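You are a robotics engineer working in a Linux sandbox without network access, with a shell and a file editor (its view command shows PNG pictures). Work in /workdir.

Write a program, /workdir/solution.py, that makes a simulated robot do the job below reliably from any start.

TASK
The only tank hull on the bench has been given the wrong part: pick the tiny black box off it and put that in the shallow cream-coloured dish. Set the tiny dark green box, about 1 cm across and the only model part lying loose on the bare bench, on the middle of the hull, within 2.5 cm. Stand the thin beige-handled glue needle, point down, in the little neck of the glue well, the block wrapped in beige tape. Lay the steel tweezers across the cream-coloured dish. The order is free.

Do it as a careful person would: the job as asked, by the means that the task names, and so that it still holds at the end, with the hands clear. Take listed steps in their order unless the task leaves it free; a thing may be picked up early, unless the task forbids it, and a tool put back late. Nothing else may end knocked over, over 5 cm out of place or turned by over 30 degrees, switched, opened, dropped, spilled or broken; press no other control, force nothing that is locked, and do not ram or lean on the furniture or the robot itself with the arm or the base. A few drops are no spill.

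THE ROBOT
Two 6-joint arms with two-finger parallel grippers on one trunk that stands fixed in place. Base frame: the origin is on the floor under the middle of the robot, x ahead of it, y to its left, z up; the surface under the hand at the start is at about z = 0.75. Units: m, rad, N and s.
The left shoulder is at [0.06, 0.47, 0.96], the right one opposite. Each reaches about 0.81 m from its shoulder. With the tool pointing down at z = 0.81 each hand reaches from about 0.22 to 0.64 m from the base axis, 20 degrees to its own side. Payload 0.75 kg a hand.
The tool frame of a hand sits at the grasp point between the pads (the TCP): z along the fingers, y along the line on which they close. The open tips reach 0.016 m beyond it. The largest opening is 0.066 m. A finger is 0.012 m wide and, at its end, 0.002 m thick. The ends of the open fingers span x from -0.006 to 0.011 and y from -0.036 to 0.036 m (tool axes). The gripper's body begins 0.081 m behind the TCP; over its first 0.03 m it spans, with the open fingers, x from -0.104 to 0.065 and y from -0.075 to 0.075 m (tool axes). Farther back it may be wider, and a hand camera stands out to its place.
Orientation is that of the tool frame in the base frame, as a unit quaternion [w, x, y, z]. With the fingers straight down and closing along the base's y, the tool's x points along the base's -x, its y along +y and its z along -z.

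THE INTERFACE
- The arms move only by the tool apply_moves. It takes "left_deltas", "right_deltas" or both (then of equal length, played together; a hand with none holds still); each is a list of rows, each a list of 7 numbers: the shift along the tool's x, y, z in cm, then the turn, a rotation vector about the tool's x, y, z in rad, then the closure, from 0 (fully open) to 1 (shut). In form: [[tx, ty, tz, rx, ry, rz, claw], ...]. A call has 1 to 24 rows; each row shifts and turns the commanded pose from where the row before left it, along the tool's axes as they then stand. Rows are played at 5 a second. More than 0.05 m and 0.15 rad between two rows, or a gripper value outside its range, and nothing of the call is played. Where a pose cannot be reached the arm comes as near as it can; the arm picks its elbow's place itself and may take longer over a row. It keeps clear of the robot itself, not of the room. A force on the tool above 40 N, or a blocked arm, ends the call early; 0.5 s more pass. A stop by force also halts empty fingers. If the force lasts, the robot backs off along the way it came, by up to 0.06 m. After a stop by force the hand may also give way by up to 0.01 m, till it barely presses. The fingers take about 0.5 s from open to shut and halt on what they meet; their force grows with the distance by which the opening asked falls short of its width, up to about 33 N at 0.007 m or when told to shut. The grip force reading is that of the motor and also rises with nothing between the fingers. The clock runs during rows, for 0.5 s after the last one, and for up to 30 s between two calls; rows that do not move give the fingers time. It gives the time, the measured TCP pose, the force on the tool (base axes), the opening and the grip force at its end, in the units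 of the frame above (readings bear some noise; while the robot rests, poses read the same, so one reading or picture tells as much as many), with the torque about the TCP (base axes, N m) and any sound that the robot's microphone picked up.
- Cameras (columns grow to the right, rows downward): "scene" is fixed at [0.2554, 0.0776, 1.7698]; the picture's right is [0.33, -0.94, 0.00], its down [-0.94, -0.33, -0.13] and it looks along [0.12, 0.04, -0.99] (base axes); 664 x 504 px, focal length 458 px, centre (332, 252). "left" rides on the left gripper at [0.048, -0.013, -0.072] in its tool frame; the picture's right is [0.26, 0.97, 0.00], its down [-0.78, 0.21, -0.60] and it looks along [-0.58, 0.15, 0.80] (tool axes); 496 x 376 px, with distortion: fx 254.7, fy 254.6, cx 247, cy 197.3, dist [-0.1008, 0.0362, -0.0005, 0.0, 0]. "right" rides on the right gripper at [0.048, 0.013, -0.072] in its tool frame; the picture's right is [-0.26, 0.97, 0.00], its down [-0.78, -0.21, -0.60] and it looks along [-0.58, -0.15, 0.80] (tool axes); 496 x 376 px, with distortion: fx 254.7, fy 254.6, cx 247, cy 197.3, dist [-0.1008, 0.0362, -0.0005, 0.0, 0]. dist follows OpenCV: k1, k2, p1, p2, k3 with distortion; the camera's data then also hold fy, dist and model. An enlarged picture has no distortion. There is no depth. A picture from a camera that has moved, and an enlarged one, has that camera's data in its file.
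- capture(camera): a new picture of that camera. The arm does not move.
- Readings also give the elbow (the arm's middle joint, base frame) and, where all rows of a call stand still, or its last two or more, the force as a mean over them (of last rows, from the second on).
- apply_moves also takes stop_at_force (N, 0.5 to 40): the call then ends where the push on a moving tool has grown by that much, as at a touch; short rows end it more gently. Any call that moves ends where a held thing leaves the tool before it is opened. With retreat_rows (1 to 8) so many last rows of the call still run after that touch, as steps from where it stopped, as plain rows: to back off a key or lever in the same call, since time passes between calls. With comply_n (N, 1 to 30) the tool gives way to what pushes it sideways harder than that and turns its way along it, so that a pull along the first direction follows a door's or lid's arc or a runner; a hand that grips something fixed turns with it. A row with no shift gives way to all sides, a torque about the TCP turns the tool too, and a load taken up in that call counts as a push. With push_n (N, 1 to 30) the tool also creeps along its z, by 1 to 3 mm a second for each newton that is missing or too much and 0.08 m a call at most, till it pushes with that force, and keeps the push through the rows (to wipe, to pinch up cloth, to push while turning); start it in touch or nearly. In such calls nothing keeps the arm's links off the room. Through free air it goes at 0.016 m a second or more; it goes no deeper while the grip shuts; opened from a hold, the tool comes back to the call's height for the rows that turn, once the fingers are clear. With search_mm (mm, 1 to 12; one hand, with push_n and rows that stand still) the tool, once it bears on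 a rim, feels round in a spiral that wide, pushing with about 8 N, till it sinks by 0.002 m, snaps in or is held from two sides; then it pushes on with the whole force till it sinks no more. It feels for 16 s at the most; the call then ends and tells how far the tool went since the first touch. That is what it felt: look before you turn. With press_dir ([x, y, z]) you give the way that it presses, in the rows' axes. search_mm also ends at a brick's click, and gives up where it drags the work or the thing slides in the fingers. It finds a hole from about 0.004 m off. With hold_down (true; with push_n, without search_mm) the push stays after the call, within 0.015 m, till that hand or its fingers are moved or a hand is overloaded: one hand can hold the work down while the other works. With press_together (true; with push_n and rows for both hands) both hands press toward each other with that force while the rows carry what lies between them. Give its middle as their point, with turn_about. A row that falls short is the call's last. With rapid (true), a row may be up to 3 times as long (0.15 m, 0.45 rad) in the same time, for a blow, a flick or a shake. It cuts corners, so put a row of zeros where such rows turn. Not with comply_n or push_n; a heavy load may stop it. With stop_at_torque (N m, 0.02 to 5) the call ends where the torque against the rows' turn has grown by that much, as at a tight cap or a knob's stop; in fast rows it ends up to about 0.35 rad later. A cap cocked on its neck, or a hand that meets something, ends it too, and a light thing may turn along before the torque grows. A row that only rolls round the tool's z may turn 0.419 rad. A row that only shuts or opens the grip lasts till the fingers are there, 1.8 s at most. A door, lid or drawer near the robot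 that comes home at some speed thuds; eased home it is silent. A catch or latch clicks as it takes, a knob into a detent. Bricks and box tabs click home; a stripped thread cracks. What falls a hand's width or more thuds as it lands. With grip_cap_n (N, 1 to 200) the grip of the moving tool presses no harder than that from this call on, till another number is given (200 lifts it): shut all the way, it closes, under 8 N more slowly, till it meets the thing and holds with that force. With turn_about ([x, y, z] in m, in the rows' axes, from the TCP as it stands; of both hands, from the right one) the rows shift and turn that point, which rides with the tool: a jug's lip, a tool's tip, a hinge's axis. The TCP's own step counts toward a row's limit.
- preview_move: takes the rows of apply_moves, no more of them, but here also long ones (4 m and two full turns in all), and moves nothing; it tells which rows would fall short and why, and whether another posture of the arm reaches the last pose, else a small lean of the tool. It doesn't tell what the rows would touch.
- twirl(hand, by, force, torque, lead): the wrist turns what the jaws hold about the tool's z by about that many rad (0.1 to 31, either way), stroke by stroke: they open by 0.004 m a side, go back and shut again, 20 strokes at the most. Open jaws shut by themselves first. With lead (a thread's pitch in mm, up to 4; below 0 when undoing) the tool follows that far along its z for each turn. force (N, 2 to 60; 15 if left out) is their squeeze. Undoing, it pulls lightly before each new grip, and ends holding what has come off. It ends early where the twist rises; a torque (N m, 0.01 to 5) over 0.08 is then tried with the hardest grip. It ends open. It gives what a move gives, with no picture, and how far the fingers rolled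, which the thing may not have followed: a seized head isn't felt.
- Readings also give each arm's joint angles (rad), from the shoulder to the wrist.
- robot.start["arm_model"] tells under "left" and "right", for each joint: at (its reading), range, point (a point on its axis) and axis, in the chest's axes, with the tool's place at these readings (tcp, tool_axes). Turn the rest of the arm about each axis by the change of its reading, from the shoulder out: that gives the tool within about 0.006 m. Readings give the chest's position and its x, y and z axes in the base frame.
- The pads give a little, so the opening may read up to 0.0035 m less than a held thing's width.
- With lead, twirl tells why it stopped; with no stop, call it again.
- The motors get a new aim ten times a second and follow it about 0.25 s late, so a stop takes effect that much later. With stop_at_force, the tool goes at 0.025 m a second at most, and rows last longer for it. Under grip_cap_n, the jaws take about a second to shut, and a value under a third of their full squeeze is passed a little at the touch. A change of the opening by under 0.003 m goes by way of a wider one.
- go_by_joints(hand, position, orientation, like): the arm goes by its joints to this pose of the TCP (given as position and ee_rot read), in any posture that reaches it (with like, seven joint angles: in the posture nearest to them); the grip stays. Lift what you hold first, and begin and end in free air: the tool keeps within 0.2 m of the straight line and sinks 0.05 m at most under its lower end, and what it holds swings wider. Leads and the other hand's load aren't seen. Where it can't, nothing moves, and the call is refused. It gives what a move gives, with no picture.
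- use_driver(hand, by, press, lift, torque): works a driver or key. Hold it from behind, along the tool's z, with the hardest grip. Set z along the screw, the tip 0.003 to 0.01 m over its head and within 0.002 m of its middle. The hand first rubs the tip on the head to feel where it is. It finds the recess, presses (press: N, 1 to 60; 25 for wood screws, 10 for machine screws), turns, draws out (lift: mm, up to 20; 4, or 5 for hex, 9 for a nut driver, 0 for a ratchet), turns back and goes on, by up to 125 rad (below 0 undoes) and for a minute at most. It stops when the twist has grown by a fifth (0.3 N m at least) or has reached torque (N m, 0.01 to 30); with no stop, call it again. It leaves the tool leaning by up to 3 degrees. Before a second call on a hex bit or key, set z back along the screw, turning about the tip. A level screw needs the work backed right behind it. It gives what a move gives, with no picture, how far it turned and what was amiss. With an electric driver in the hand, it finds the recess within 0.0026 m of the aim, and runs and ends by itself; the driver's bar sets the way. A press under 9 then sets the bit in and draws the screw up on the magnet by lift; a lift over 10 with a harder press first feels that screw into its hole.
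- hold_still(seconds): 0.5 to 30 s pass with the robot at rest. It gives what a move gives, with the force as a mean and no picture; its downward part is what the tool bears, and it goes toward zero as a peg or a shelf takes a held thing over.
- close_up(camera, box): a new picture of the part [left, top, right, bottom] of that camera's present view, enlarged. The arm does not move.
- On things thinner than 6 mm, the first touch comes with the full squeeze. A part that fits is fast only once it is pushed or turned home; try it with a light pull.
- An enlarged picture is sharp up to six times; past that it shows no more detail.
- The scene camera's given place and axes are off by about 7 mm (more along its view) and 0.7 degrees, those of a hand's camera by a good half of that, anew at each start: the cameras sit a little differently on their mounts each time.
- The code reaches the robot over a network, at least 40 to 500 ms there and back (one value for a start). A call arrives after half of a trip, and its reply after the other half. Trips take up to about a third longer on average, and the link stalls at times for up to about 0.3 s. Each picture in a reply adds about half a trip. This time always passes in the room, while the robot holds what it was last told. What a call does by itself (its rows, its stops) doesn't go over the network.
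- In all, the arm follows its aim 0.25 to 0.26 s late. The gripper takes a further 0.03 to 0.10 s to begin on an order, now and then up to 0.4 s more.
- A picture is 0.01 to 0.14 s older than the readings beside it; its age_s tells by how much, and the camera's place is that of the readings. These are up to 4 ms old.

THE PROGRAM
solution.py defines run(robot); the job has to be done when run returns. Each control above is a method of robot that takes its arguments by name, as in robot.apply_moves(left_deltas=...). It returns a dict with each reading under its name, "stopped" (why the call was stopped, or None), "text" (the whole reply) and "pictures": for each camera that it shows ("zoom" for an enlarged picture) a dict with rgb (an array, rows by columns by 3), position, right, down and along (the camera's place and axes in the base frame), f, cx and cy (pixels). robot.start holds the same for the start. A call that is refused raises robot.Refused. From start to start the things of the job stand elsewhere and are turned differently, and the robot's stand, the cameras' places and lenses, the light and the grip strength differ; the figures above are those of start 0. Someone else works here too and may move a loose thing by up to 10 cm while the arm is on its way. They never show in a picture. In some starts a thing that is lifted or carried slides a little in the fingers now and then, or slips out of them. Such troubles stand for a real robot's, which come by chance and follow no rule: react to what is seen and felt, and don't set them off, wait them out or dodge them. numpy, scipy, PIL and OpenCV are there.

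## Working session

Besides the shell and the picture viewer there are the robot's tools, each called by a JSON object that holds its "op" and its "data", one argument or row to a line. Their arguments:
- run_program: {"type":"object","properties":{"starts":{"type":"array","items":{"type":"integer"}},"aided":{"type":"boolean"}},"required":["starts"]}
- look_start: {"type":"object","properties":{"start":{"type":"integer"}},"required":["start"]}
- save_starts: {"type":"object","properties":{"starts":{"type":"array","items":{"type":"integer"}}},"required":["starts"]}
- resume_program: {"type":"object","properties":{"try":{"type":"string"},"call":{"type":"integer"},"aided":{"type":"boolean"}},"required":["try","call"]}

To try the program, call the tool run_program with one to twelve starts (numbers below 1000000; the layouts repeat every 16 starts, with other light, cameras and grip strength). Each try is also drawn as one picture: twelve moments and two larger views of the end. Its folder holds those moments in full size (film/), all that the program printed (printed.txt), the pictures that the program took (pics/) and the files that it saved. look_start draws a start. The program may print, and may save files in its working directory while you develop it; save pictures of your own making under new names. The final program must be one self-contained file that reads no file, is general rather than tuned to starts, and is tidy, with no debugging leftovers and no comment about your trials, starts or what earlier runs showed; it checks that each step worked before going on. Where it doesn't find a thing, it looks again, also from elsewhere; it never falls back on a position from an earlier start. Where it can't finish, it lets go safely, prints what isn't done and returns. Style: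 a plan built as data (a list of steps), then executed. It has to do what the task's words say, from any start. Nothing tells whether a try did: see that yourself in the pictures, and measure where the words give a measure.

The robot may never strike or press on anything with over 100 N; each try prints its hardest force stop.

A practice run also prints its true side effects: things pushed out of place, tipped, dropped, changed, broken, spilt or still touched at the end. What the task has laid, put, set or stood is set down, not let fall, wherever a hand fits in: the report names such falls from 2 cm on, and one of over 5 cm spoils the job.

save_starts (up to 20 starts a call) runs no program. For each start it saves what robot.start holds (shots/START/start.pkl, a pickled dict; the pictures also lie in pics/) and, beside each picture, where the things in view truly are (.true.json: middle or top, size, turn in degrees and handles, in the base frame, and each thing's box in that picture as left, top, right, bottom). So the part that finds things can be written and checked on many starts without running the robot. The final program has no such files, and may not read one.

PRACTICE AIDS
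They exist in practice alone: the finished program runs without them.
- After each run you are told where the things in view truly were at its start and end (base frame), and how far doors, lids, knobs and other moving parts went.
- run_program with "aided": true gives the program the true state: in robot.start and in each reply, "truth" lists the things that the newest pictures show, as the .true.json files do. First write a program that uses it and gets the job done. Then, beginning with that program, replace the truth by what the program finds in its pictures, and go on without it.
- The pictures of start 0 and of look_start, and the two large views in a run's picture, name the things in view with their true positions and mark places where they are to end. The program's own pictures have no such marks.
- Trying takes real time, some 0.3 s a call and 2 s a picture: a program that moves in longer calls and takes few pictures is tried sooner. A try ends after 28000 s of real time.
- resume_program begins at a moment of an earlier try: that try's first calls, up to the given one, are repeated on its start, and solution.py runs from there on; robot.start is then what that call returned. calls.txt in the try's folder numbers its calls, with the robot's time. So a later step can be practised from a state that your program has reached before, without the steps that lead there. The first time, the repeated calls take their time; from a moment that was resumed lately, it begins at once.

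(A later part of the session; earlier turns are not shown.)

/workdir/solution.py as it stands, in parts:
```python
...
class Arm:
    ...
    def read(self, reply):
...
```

```bash
cd /workdir; cat src/60_steps.py
```

```text
# ---------------------------------------------------------------- picking up and setting down

SQUEEZE = 12.0
HOVER = 0.025
PRESS = 0.0015


Way = collections.namedtuple("Way", "cost facing pitch roll gap ahead")


def ways(facings, pitches, rolls, gaps, liked=0.0, shifts=(0.0,)):
    """Ways to hold the hand, from (cost, facing) pairs and from pitches and rolls in degrees.

    A narrower opening than the first, or a shift along the thing, is for tight places and costs more.
    """
    return [Way(cost + abs(pitch - liked) + 1.5 * abs(roll) + 0.6 * (gap < gaps[0]) + 0.5 * bool(ahead), facing, pitch, roll, gap, ahead)
            for (cost, facing), pitch, roll, gap, ahead in itertools.product(facings, np.radians(pitches), np.radians(rolls), gaps, shifts)]


def choose_pose(job, point, options, *without, offset=np.zeros(3)):
    """The cheapest and roomiest of these ways to bring `offset` of the tool to a point; a grip that failed costs more."""
    chosen = Thing(cost=np.inf)
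    for way in sorted(options):
        if way.cost >= chosen.cost:
            break
        R = tool_axes(way.facing, way.pitch, way.roll)
        p = point + way.ahead * heading(way.facing) - R @ offset
        room = job.room(p, R, way.gap, *without)
        failures = sum(apart(p, grip.at) < 0.002 and abs(R - grip.R).max() < 0.1 for grip in job.grips)
        cost = way.cost + 80 * max(0.0, 0.013 - room) + 300 * max(0.0, 0.003 - room) + 0.3 * failures
        if room < -0.002 or cost >= chosen.cost:
            continue
        q = job.arm.posture(p, R)
        if q is not None and job.arm.posture(p + HOVER * UP, R) is not None:
            cost += 2 * max(0.0, 1.05 - q[2]) + 0.05 * abs(q[5])
            if cost < chosen.cost:
                chosen = Thing(at=p, R=R, way=way, cost=cost)
                DEBUG and setattr(chosen, 'room', room)
    if chosen.cost == np.inf:
        raise Trouble(f"there is no room for the hand at {np.round(point, 3)}")
    DEBUG and print('  axes', np.degrees(chosen.way[1:4]).round(), [round(v * 1e3) for v in (*chosen.way[4:], chosen.room)], round(chosen.cost, 2))
    return chosen


def any_facing(step):
    return [(0.0, facing) for facing in np.radians(np.arange(-165, 120, step))]


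def fingers_drop(arm, R):
    """How far the lower fingertip hangs below the middle of the two."""
    return -(finger_points(arm.opening) @ R.T)[:, 2].min()


def bear_on(arm, point, R, firmly):
    """Lower the fingertips until they bear lightly on the surface at this point; `firmly` doubts a stop that comes early."""
    aim = point + fingers_drop(arm, R) * UP
    arm.move(aim, R, stride=0.003, touching=True)
    DEBUG and (log := [round(float(arm.height() - aim[2]) * 1e3, 1)])
    stalls = 0
    for _ in range(9):
        height = arm.height()
        arm.push(-PRESS * UP)
        DEBUG and log.append(round(float(arm.height() - aim[2]) * 1e3, 1))
        stalls = stalls + 1 if arm.height() > height - PRESS / 3 else 0
        if stalls > firmly * np.clip((arm.height() - aim[2] + 0.0005) // 0.0008, 0, 3):
            break
    if stalls > 1:
        arm.push((stalls - 1) * PRESS * UP)
    DEBUG and print('  touch', log, round(float(arm.height() - aim[2]) * 1e3, 1), ((arm.true_pose()[0] - aim)[:2] * 1e3).round(1), arm.reply['left_force'])


def touch_down(arm, point, R, firmly):
    for _ in range(3):
        arm.move(point + (fingers_drop(arm, R) + 0.006) * UP, R, within=0.0014, stride=0.008)
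        bear_on(arm, point, R, firmly)
        if apart(arm.true_pose()[0], point) < 0.0035:
            break


def skim(arm, level, R):
    """Lower the fingertips to just over this level, so that they can close without rubbing; whether they got there."""
    stalls = 0
    DEBUG and (log := [])
    for _ in range(16):
        height = arm.height()
        left = height - fingers_drop(arm, R) - level
        DEBUG and log.append(round(float(left) * 1e3, 1))
        if left < 0.0006 or stalls > 4:
            break
        arm.push(-np.clip(0.6 * left, 0.0006, PRESS) * UP)
        stalls = stalls + 1 if arm.height() > height - 0.0002 else 0
    DEBUG and print('  skim', log, arm.reply['left_force'])
    return left < 0.0018


def lean_on(arm):
    """Press lightly on the surface, so that the fingertips cannot ride over what they grip."""
    for _ in range(3):
        height = arm.height()
        arm.push(-0.0012 * UP)
        DEBUG and print('  lean', round((arm.height() - height) * 1e3, 1), arm.reply['left_force'][2])
        if arm.height() > height - 0.0005:
            break


def lift(job, height):
    p, R = job.arm.true_pose()
    job.arm.move(p + height * UP, R, stride=0.008)
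    job.check_hold()


def close_on(job, name, pose, gaps):
    """Feel for the surface and close just above it, by way of these openings."""
    arm = job.arm
    arm.grip(pose.way.gap)
    job.go(pose.at + HOVER * UP, pose.R, name, margin=0.006)
    job.grips.append(pose)
    touch_down(arm, pose.at, pose.R, firmly=True)
    drop = fingers_drop(arm, pose.R)
    level = arm.height() - drop
    arm.move(at_height(pose.at, level + drop + 0.015), pose.R, stride=0.005)
    arm.move(at_height(pose.at, level + drop + 0.007), pose.R, within=0.0012, stride=0.005)
    arm.move(at_height(pose.at, level + drop + 0.001), pose.R, stride=0.003, touching=True)
    for gap in [gap for gap in gaps if gap < pose.way.gap]:
        if not skim(arm, level, pose.R):
            arm.grip(arm.opening + 0.008)
            raise Trouble(f"the fingers do not get down beside the {name}")
        if gap == gaps[-1]:
            lean_on(arm)
        DEBUG and (before := arm.true_pose()[0])
        arm.grip(gap, grip_cap_n=SQUEEZE)
        DEBUG and print('  gap', arm.opening, arm.squeeze, ((before - pose.at) * 1e3).round(1), ((arm.true_pose()[0] - before) * 1e3).round(1))


def grasp(job, name, pose, gaps, points):
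    """Close on a thing and lift it; `points` outline it."""
    close_on(job, name, pose, gaps)
    job.held = Thing(name=name, pitch=pose.way.pitch, points=(points - pose.way.ahead * heading(pose.way.facing)) @ pose.R)
    job.handled.add(name)
    del job.seen[name]
    job.check_hold()
    lift(job, HOVER)
    job.grips.pop()
    DEBUG and print('  gap', job.arm.opening, job.arm.squeeze)


def set_down(job, pose, wider):
    job.go(pose.at + HOVER * UP, pose.R, margin=0.006)
    touch_down(job.arm, pose.at, pose.R, firmly=False)
    job.check_hold()
    job.held = None
    job.arm.grip(job.arm.opening + wider)
    lift(job, HOVER)
    job.arm.grip(FULL_GAP)


def set_aside(job, facings):
    """Lay what is held on the nearest part of the bench that is bare enough for it."""
    sheet = sheet_of(job.map, BENCH, 0.004)
    bare = sheet.seen & (sheet.smooth(sheet.light, 0.004) > -0.3) & (abs(sheet.yellow) < 0.15)
    space = cv2.distanceTransform(bare.astype(np.uint8), cv2.DIST_L2, 5) * sheet.grid.step
    needed = 0.025 + np.linalg.norm(job.load(), axis=1).max(initial=0.02)
    here = job.arm.true_pose()[0]
    for spot in sorted(sheet.grid.points()[::4, ::4][space[::4, ::4] > needed], key=lambda spot: apart(spot, here)):
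        try:
            pose = choose_pose(job, spot, ways(facings, [np.degrees(job.held.pitch)], [0], [0.03]))
        except Trouble:
            continue
        return set_down(job, pose, 0.02)
    raise Trouble(f"there is no bare place for the {job.held.name}")


def steady(job, name, aim, radius):
    """Look at a thing from near by, and again from its new place if it has moved; `aim` tells how to view it."""
    for _ in range(4):
        before = job.seen[name]
        thing = job.update(name, job.view(*aim(before), skip=2 * job.misses[name]), before.at, radius)
        if thing is None:
            job.misses[name] += 1
            # The larger things are unmistakable from above, so there the latest survey may do.
            if job.misses[name] > 2 and name in ("hull", "dish", "tweezers"):
                return before
            raise Trouble(f"a close look does not show the {name}")
        if apart(thing.at, before.at) < 0.02:
            job.misses[name] = 0
            return thing
    raise Trouble(f"each look shows the {name} elsewhere")


# ---------------------------------------------------------------- the boxes

def pick_box(job, name):
    gaps = 0.017, 0.0105, 0.007, 0.0018
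    leans, shifts = (0, 10, -10, 20, -20), (0.0, 0.003, -0.003)

    def pose_for(box):
        along = [(0.0, box.angle), (0.0, box.angle + np.pi)]
        across = [(0.8, facing + np.pi / 2) for _, facing in along]
        askew = [(1.0, facing + skew) for _, facing in along for skew in (-0.4, 0.4)]
        options = ways(along, leans, leans, gaps[:2], shifts=shifts) + ways(across + askew, leans, leans, gaps[:1], shifts=shifts)
        return choose_pose(job, box.at, options, *["hull"] * int(box.at[2] == DECK))

    job.arm.grip(FULL_GAP)
    box = steady(job, name, lambda box: (box.at, pose_for(box).R, 0.125, 0.35, 0.02), 0.04)
    grasp(job, name, pose_for(box), gaps, np.zeros((1, 3)))


def put_box(job, name, holder, spot, facings):
    def pose_for(thing):
        pitches = np.degrees(job.held.pitch) + np.arange(-32, 33, 8)
        return choose_pose(job, spot(thing), ways(facings(thing), pitches, (0, 8, -8), [0.012], job.held.pitch), holder)

    from_above = job.seen[holder]
    thing = steady(job, holder, lambda thing: (thing.at, pose_for(thing).R, 0.135, 0.25, 0.05), 0.17)
    if holder == "dish" and apart(thing.at, from_above.at) < 0.004:
        thing = from_above
    set_down(job, pose_for(thing), 0.007)
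    box = job.update(name, job.arm.examine(spot(thing), 0.02), spot(thing), 0.03)
    if not (box and box.placed):
        raise Trouble(f"the {name} is not seen on the {holder}")


def put_in_dish(job, name):
    put_box(job, name, "dish", lambda dish: dish.spot, lambda dish: any_facing(30))


def put_on_hull(job, name):
    put_box(job, name, "hull", lambda hull: hull.at, lambda hull: [(0.0, hull.angle + side * np.pi / 2) for side in (-1, 1)])


# ---------------------------------------------------------------- the tweezers

TWEEZERS_GAPS = 0.024, 0.015, 0.008


def tweezers_points(angle, shift=0.0):
    """Points along tweezers that lie at this angle, measured from the spot `shift` beyond their middle."""
    return (np.linspace(-TWEEZERS_HALF, TWEEZERS_HALF, 9) - shift)[:, None] * heading(angle)


def tweezers_pose(job, tweezers, most_skew, skew_cost=1.0, shift=0.0):
    """The hand rather comes askew, so that the jaws turn the tweezers, than leaning far to one side."""
    point = at_height(tweezers.at + shift * heading(tweezers.angle), tweezers.level)
    pitches, rolls, ends = np.arange(-40, 41, 5), (0, 5, -5, 10, -10), (tweezers.angle, tweezers.angle + np.pi)
    shifts = (0.0,) if shift else (0.0, 0.02, -0.02)
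    options = ways([(0.0, end) for end in ends], pitches, rolls, TWEEZERS_GAPS[:2], shifts=shifts)
    options += ways([(3.0, end) for end in ends], pitches, np.r_[-40:-14:5, 15:41:5], TWEEZERS_GAPS[:2], shifts=shifts)
    for skew in np.radians([side * angle for angle in (15, 30, 45, 55, 62) for side in (1, -1) if angle <= most_skew]):
        swept = np.concatenate([point + tweezers_points(tweezers.angle + part * skew, shift) for part in (0.5, 1.0)])
        if tweezers.level == BENCH and clearance(swept, job.blocks("tweezers")) > 0.008:
            gap = min(FULL_GAP, TWEEZERS_GAPS[0] + 0.03 * np.tan(abs(skew)))
            for roll in rolls:
                facings = [(skew_cost * abs(skew) * (1 + abs(roll) / 15), end + skew) for end in ends]
                options += ways(facings, pitches, [roll], [gap])
    pose = choose_pose(job, point, options, "tweezers", *["dish"] * int(tweezers.level == RIM))
    # A hand that leans far gets only the blades' upper edges and must not squeeze them hard.
    pose.gaps = 0.036, *TWEEZERS_GAPS, 0.0006 if abs(pose.way.roll) < 0.2 else 0.0022
    return pose


def too_far(job, tweezers):
    """Whether the tweezers lie so far out on the bench that there is no good grip of them."""
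    if tweezers.level != BENCH or apart(tweezers.at, job.arm.chain.points[0]) < job.arm.chain.span + 0.055:
        return False
    with contextlib.suppress(Trouble):
        return tweezers_pose(job, tweezers, 45).cost > 2.2
    return True


def draw_nearer(job, name):
    """Pinch the tweezers wherever the hand reaches them, and slide them toward the shoulder as far as there is room."""
    arm, tweezers, choices = job.arm, job.seen[name], []
    inward = bearing(arm.chain.points[0] - tweezers.at)
    for shift in np.copysign([0.0, 0.025, 0.04, 0.052], np.cos(tweezers.angle - inward)):
        with contextlib.suppress(Trouble):
            pose = tweezers_pose(job, tweezers, 62, shift=shift)
            choices.append((pose.cost + 12 * abs(shift), shift, pose))
    if not choices:
        raise Trouble(f"the hand does not reach the {name}")
    _, shift, pose = min(choices, key=lambda choice: choice[0])
    shift = shift * np.sign(np.cos(pose.way.facing - tweezers.angle)) + pose.way.ahead
    points = pose.at + tweezers_points(pose.way.facing, shift)

    def clear(slide):
        return job.room(pose.at + slide, pose.R, 0.012, name) > 0 and clearance(points + slide, job.blocks(name)) > 0.008

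    slides = [slide for veer in (0.0, 0.4, -0.4, 0.8, -0.8)
              for slide in itertools.takewhile(clear, np.arange(0.01, 0.045 + abs(shift), 0.01)[:, None] * heading(inward + veer))]
    slide = max(slides, key=lambda slide: slide @ heading(inward), default=np.zeros(3))
    DEBUG and print('  slide', shift, slide.round(3))
    close_on(job, name, pose, pose.gaps)
    arm.move(arm.true_pose()[0] + slide + 0.003 * UP, pose.R, stride=0.006, touching=True)
    arm.grip(0.012)
    lift(job, HOVER)


def pick_tweezers(job, name):
    job.arm.grip(FULL_GAP)
    from_above = job.seen[name]
    if too_far(job, from_above):
        draw_nearer(job, name)
        raise Trouble(f"the {name} lay too far off and need a new grip")
    tweezers = steady(job, name, lambda tweezers: (tweezers.at, tweezers_pose(job, tweezers, 45, 8.0).R, 0.19, 0.45, 0.075), 0.19)
    # Their ends show better from above than from near by.
    slide = (from_above.at - tweezers.at) @ heading(tweezers.angle) * heading(tweezers.angle)
    if apart(tweezers.at + slide, from_above.at) < 0.005 and np.linalg.norm(slide) < 0.025:
        tweezers.at = tweezers.at + slide
    pose = tweezers_pose(job, tweezers, 45)
    grasp(job, name, pose, pose.gaps, tweezers_points(pose.way.facing))


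def lay_tweezers(job, name):
    def pose_for(dish):
        options = ways(any_facing(15), [np.degrees(job.held.pitch)], (0, 8, -8, 16, -16), [0.024])
        return choose_pose(job, dish.at, options, "dish", offset=job.held.points.mean(0))

    dish = steady(job, "dish", lambda dish: (dish.at, pose_for(dish).R, 0.135, 0.25, 0.05), 0.17)
    set_down(job, pose_for(dish), 0.02)


# ---------------------------------------------------------------- the needle

SIDE_VIEWS = np.radians([50, 115, 65, 100])
WELL_DEPTH = 0.035


def needle_points(shoulder, along):
    """Points from the end of the needle's handle to its tip; the shoulder is where the wire begins."""
    return shoulder + np.linspace(-2 * HANDLE_HALF, WIRE, 12)[:, None] * along


def pick_needle(job, name):
    """Grip the handle so that the wire runs forward from the fingers and can be swung to point down."""
    gaps, liked, forward = (0.015, 0.0095, 0.006, 0.0008), np.radians(-20), 0.002
    rolls, shifts = np.arange(-24, 25, 8), (0.0, 0.006, -0.006)

    def pose_for(needle):
        ready = ways([(0.0, needle.angle + np.pi)], np.arange(-30, -5, 4), rolls, gaps[:2], liked, shifts)
        anyhow = ways([(3.0, needle.angle), (3.0, needle.angle + np.pi)], np.arange(-30, 31, 10), rolls, gaps[:2], shifts=shifts)
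        return choose_pose(job, at_height(needle.at, BENCH) + forward * heading(needle.angle), ready + anyhow)

    job.arm.grip(FULL_GAP)
    needle = steady(job, name, lambda n: (n.at + 0.02 * heading(n.angle), pose_for(n).R, 0.16, 0.3, 0.045), 0.14)
    along = heading(needle.angle)
    grasp(job, name, pose_for(needle), gaps, needle_points((HANDLE_HALF - forward) * along, along))


def sight_needle(job, shoulder, wire):
    """The needle's shoulder and direction over the well, from two side views by the other hand's camera."""
    helper, neck, sightings = job.helper, job.seen["well"].at, []
    facing_now = bearing(helper.true_pose()[1][:, 2])
    for facing in [*sorted(SIDE_VIEWS[:2], key=lambda f: abs(f - facing_now)), *SIDE_VIEWS[2:]]:
        R = tool_axes(facing, np.radians(32))
        p = viewpoint(helper, neck + 0.025 * UP, R, 0.25, 0.3)
        if any(abs(facing - other.facing) < 0.5 for other in sightings) or helper.posture(p, R) is None:
            continue
        if np.linalg.norm(helper.true_pose()[0] - p) > 0.015:
            travel(helper, p, R, [TALL_THINGS])
        pictures = helper.examine((neck + shoulder) / 2, 0.022 + 0.4 * np.linalg.norm(shoulder - neck))
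        seen = find_neck(pictures, neck, 0.03)
        if seen is None:
            DEBUG and print('  no neck')
            continue
        swing = turn(np.cross(unit(seen.at - pictures[0].p), unit(neck - pictures[0].p)))
        sighting = find_upright_needle([camera.placed(camera.p, swing @ camera.R) for camera in pictures], shoulder, 0.025, wire)
        DEBUG and print('  side', round(np.degrees(facing)), ((seen.at - neck) * 1e3).round(1), round(seen.score, 2), sighting and round(sighting.score, 2))
        if sighting:
            sighting.facing = facing
            sightings.append(sighting)
        if len(sightings) == 2:
            across = [np.eye(3) - np.outer(s.rays[0], s.rays[0]) for s in sightings]
            at = np.linalg.solve(sum(across), sum(a @ s.eye for a, s in zip(across, sightings)))
            direction = unit(np.cross(*(np.cross(*s.rays) for s in sightings)))
            DEBUG and print('  needle', ((at - shoulder) * 1e3).round(1), direction.round(3), round(np.linalg.norm(across[0] @ (at - sightings[0].eye)) * 1e3, 1))
            if np.linalg.norm(across[0] @ (at - sightings[0].eye)) < 0.002:
                return at, -np.sign(direction[2]) * direction
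            sightings.pop(0)
    raise Trouble("the needle is not seen over the well")


def check_needle(job, wire):
    """See how the needle now sits in the fingers; returns how far its ends have moved there."""
    before = job.held.points
    p, R = job.arm.true_pose()
    shoulder, direction = sight_needle(job, p + R @ (before[-1] - WIRE * unit(before[-1] - before[0])), wire)
    job.held.points = needle_points((shoulder - p) @ R, direction @ R)
    return np.linalg.norm(job.held.points - before, axis=1).max()


def upright_axes(job, neck):
    """The tool's axes that hang the needle straight down, and how deep it can go in with them."""
    along = job.held.points[-1] - job.held.points[0]
    upright, choices = np.arctan2(along[0], along[2]), []
    options = [Way(abs(facing + 0.8) / 4 + 8 * lean, facing, upright - lean, 0.0, 0.03, 0.0)
               for facing in np.radians(np.arange(-105, 16, 15)) for lean in (0.0, 0.08)]
    for slide in (0.004, 0.009, 0.014):
        with contextlib.suppress(Trouble):
            pose = choose_pose(job, neck - (WELL_DEPTH - slide) * UP, options, "well", offset=job.held.points[-1])
            choices.append((pose.cost + 60 * slide, WELL_DEPTH - slide, pose.R))
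    if not choices or along[0] < 0:
        pointing = np.pi / 2 - np.pi * (along[0] > 0)
        set_aside(job, [(abs(turned), pointing + turned) for turned in (0.0, 0.4, -0.4, 0.8, -0.8)])
        raise Trouble("the needle needs a new grip")
    return min(choices, key=lambda choice: choice[0])[1:]


def swing_upright(job, R):
    """Turn the hand to these axes in stages, low over the place where it is, as far as there is room."""
    p, start = job.arm.true_pose()
    for part in (0.4, 1.0):
        axes = turn(part * turn_vector(R @ start.T)) @ start
        lowest = (outline(job.arm, job.load()) @ axes.T)[:, 2].min()
        places = [at_height(p, LOW_THINGS.top + spare - lowest) for spare in (0.015, 0.035)]
        place = next((at for at in places if job.room(at, axes, 0.004) > 0.01 and job.arm.posture(at, axes) is not None), None)
        if place is not None:
            job.go(place, axes)


def stand_needle(job, name):
    arm, neck = job.arm, job.seen["well"].at

    def tip_at(height):
        return neck + height * UP - R @ job.held.points[-1]

    swing_upright(job, upright_axes(job, neck)[1])
    for _ in range(6):
        depth, R = upright_axes(job, neck)
        job.go(tip_at(0.016), R, margin=0.01)
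        if check_needle(job, WIRE - 0.005) > 0.008:
            continue
        arm.move(tip_at(0.005), R, within=0.0012, stride=0.006)
        arm.move(tip_at(-0.01), R, stride=0.003)
        job.check_hold()
        check_needle(job, WIRE - 0.014)
        tip = arm.true_pose()[0] + arm.true_pose()[1] @ job.held.points[-1]
        DEBUG and print('  tip', ((tip - neck) * 1e3).round(1))
        if apart(tip, neck) < 0.0052 and tip[2] < NECK_TOP - 0.004:
            break
        lift(job, 0.025)
    else:
        raise Trouble("the needle does not go into the neck")
    arm.move(tip_at(-depth), R, stride=0.004, touching=True)
    job.held = None
    needle = job.seen[name] = Thing(at=neck, standing=True, placed=False)
    arm.grip(0.012)
    arm.grip(0.035)
    arm.move(arm.true_pose()[0] - 0.04 * R[:, 2], R)
    shoulder, _ = sight_needle(job, neck + (WIRE - WELL_DEPTH) * UP, 0.006)
    needle.placed = apart(shoulder, neck) < 0.011 and 0 < shoulder[2] - NECK_TOP < 0.025
```

```bash
cd /workdir; cp -r src /tmp/src_pre_tidy; cat dev/ed.py; cat > dev/final.py <<'EOF'
import glob, re
text = "".join(open(f).read() for f in sorted(glob.glob('/workdir/src/[0-9]*.py')))
lines = [l for l in text.split('\n') if 'DEBUG' not in l]
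text = '\n'.join(lines).rstrip('\n') + '\n'
open('/workdir/solution.py', 'w').write(text)
compile(text, 'solution.py', 'exec')
EOF
python3 dev/final.py; awk 'length > 120 {print FILENAME": "FNR": "length}' solution.py | wc -l; python3 -m pyflakes solution.py 2>&1 | head; python3 -m pycodestyle --max-line-length=120 solution.py 2>&1 | head -3; awk 'length > 120 {print FNR": "$0}' solution.py
```

```text
def sub(f,a,b):
    f='/workdir/src/'+f;s=open(f).read(); assert s.count(a)==1,(f,a,s.count(a)); open(f,'w').write(s.replace(a,b))
def cut(f,a,b,new):
    f='/workdir/src/'+f;s=open(f).read();i=s.index(a);j=s.index(b,i) if b else len(s);open(f,'w').write(s[:i]+new+s[j:])
34
python3.13: No module named pyflakes
python3.13: No module named pycodestyle
522:     corners = [np.linspace(a, b - s, n) if n > 1 else [(a + b - s) / 2] for a, b, s, n in zip(first, last, size, counts)]
633:             return sheet.sample(image, np.stack([poses[:, :1] + u * cos - v * sin, poses[:, 1:2] + u * sin + v * cos], -1))
711:     sheet = sheet_of(pictures, level + 0.7 * BOX_HEIGHT, 0.0005 if radius is None else max(0.0002, radius / 300), around, radius)
748:                     ramp(sheet.darker(0.016), 0.05, 0.22) * (abs(sheet.smooth(sheet.red, 0.001)) < 0.1)).astype(np.float32)
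785:     return best(search(sheet, score, sheet.smooth(handle, 0.0015) > 0.5, 0.0015, 120, 2 * np.pi, least=0.8 if around is None else 0.65))
789:     """A needle hanging point down with this much wire in sight; the rays to its handle's lower end and along the wire."""
808:     found = [n for n in search(sheet, score, where, 0.0012, 180, 2 * np.pi, least=0.35, most=3) if np.cos(n.angle) < -0.5]
838:     return angles[np.argmax(share(sheet.sample(alike, np.array([neck.at[:2] + ends @ turn(-a * UP)[:2, :2] for a in angles]))))]
844:     pale = ramp(sheet.light, -0.1, 0.02) * ramp(sheet.smooth(sheet.yellow + sheet.red, 0.001), 0.02, 0.06) * (sheet.red < 0.1)
904:             fine = [0.5 * (a - b) / (a - 2 * best + b - 1e-9) for a, b in (fit[y, [x - 1, x + 1]], fit[[y - 1, y + 1], x])]
916:             costs = [np.bincount(owners, np.log1p((misses(values, np.full(len(heights), level)) ** 2).sum(1) / tolerance ** 2),
933:     """Set the arm's errors so that its views agree with the map; returns the map's error and how many sightings agree."""
951:             placed = [view.placed(view.p + rough_shift(chart, Sheet(MARK_GRID, BENCH, [view])), view.R) for view in placed]
964:     "left": [((0.46, 0.27), 0, 0, 0), ((0.36, 0.20), -20, -15, 15), ((0.32, 0.13), -90, -30, 0), ((0.32, 0.13), -60, -10, -15),
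965:              ((0.43, 0.17), -90, 0, 0), ((0.38, 0.15), -150, -10, 0), ((0.38, 0.15), 45, -10, 10), ((0.38, 0.15), 90, -20, 0),
966:              ((0.32, 0.13), 0, -30, 0), ((0.36, 0.10), -30, 25, 0), ((0.35, 0.12), -75, 25, 0), ((0.42, 0.22), -100, 0, 25),
968:     "right": [((0.34, 0.10), 55, 25, 0), ((0.34, 0.10), 70, 0, 15), ((0.36, 0.12), 85, 20, 0), ((0.34, 0.10), 110, 0, -15),
1036:         height = next((h for h in np.arange(0, 0.07, 0.005) if clearance(points + h * UP, self.blocks() + [LOW_THINGS]) > 0.006), 0.07)
1058:         return [camera.shifted(self.scene_error) for camera in [whole] + scene_tiles(self.robot, whole, WORK_LOW, WORK_HIGH)]
1101:         """Bring the camera to bear on a point, with the hand turned as near to R as there is room for, or `skip` ways on."""
1155:                 box.placed = belongs is in_dish if colour == "black" else belongs is on_hull and apart(box.at, hull.at) < 0.018
1236:     return [Way(cost + abs(pitch - liked) + 1.5 * abs(roll) + 0.6 * (gap < gaps[0]) + 0.5 * bool(ahead), facing, pitch, roll, gap, ahead)
1237:             for (cost, facing), pitch, roll, gap, ahead in itertools.product(facings, np.radians(pitches), np.radians(rolls), gaps, shifts)]
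1241:     """The cheapest and roomiest of these ways to bring `offset` of the tool to a point; a grip that failed costs more."""
1273:     """Lower the fingertips until they bear lightly on the surface at this point; `firmly` doubts a stop that comes early."""
1347:     job.held = Thing(name=name, pitch=pose.way.pitch, points=(points - pose.way.ahead * heading(pose.way.facing)) @ pose.R)
1408:         options = ways(along, leans, leans, gaps[:2], shifts=shifts) + ways(across + askew, leans, leans, gaps[:1], shifts=shifts)
1436:     put_box(job, name, "hull", lambda hull: hull.at, lambda hull: [(0.0, hull.angle + side * np.pi / 2) for side in (-1, 1)])
1493:         return job.room(pose.at + slide, pose.R, 0.012, name) > 0 and clearance(points + slide, job.blocks(name)) > 0.008
1496:               for slide in itertools.takewhile(clear, np.arange(0.01, 0.045 + abs(shift), 0.01)[:, None] * heading(inward + veer))]
1510:     tweezers = steady(job, name, lambda tweezers: (tweezers.at, tweezers_pose(job, tweezers, 45, 8.0).R, 0.19, 0.45, 0.075), 0.19)
1546:         anyhow = ways([(3.0, needle.angle), (3.0, needle.angle + np.pi)], np.arange(-30, 31, 10), rolls, gaps[:2], shifts=shifts)
1571:         sighting = find_upright_needle([camera.placed(camera.p, swing @ camera.R) for camera in pictures], shoulder, 0.025, wire)
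1618:         place = next((at for at in places if job.room(at, axes, 0.004) > 0.01 and job.arm.posture(at, axes) is not None), None)
```

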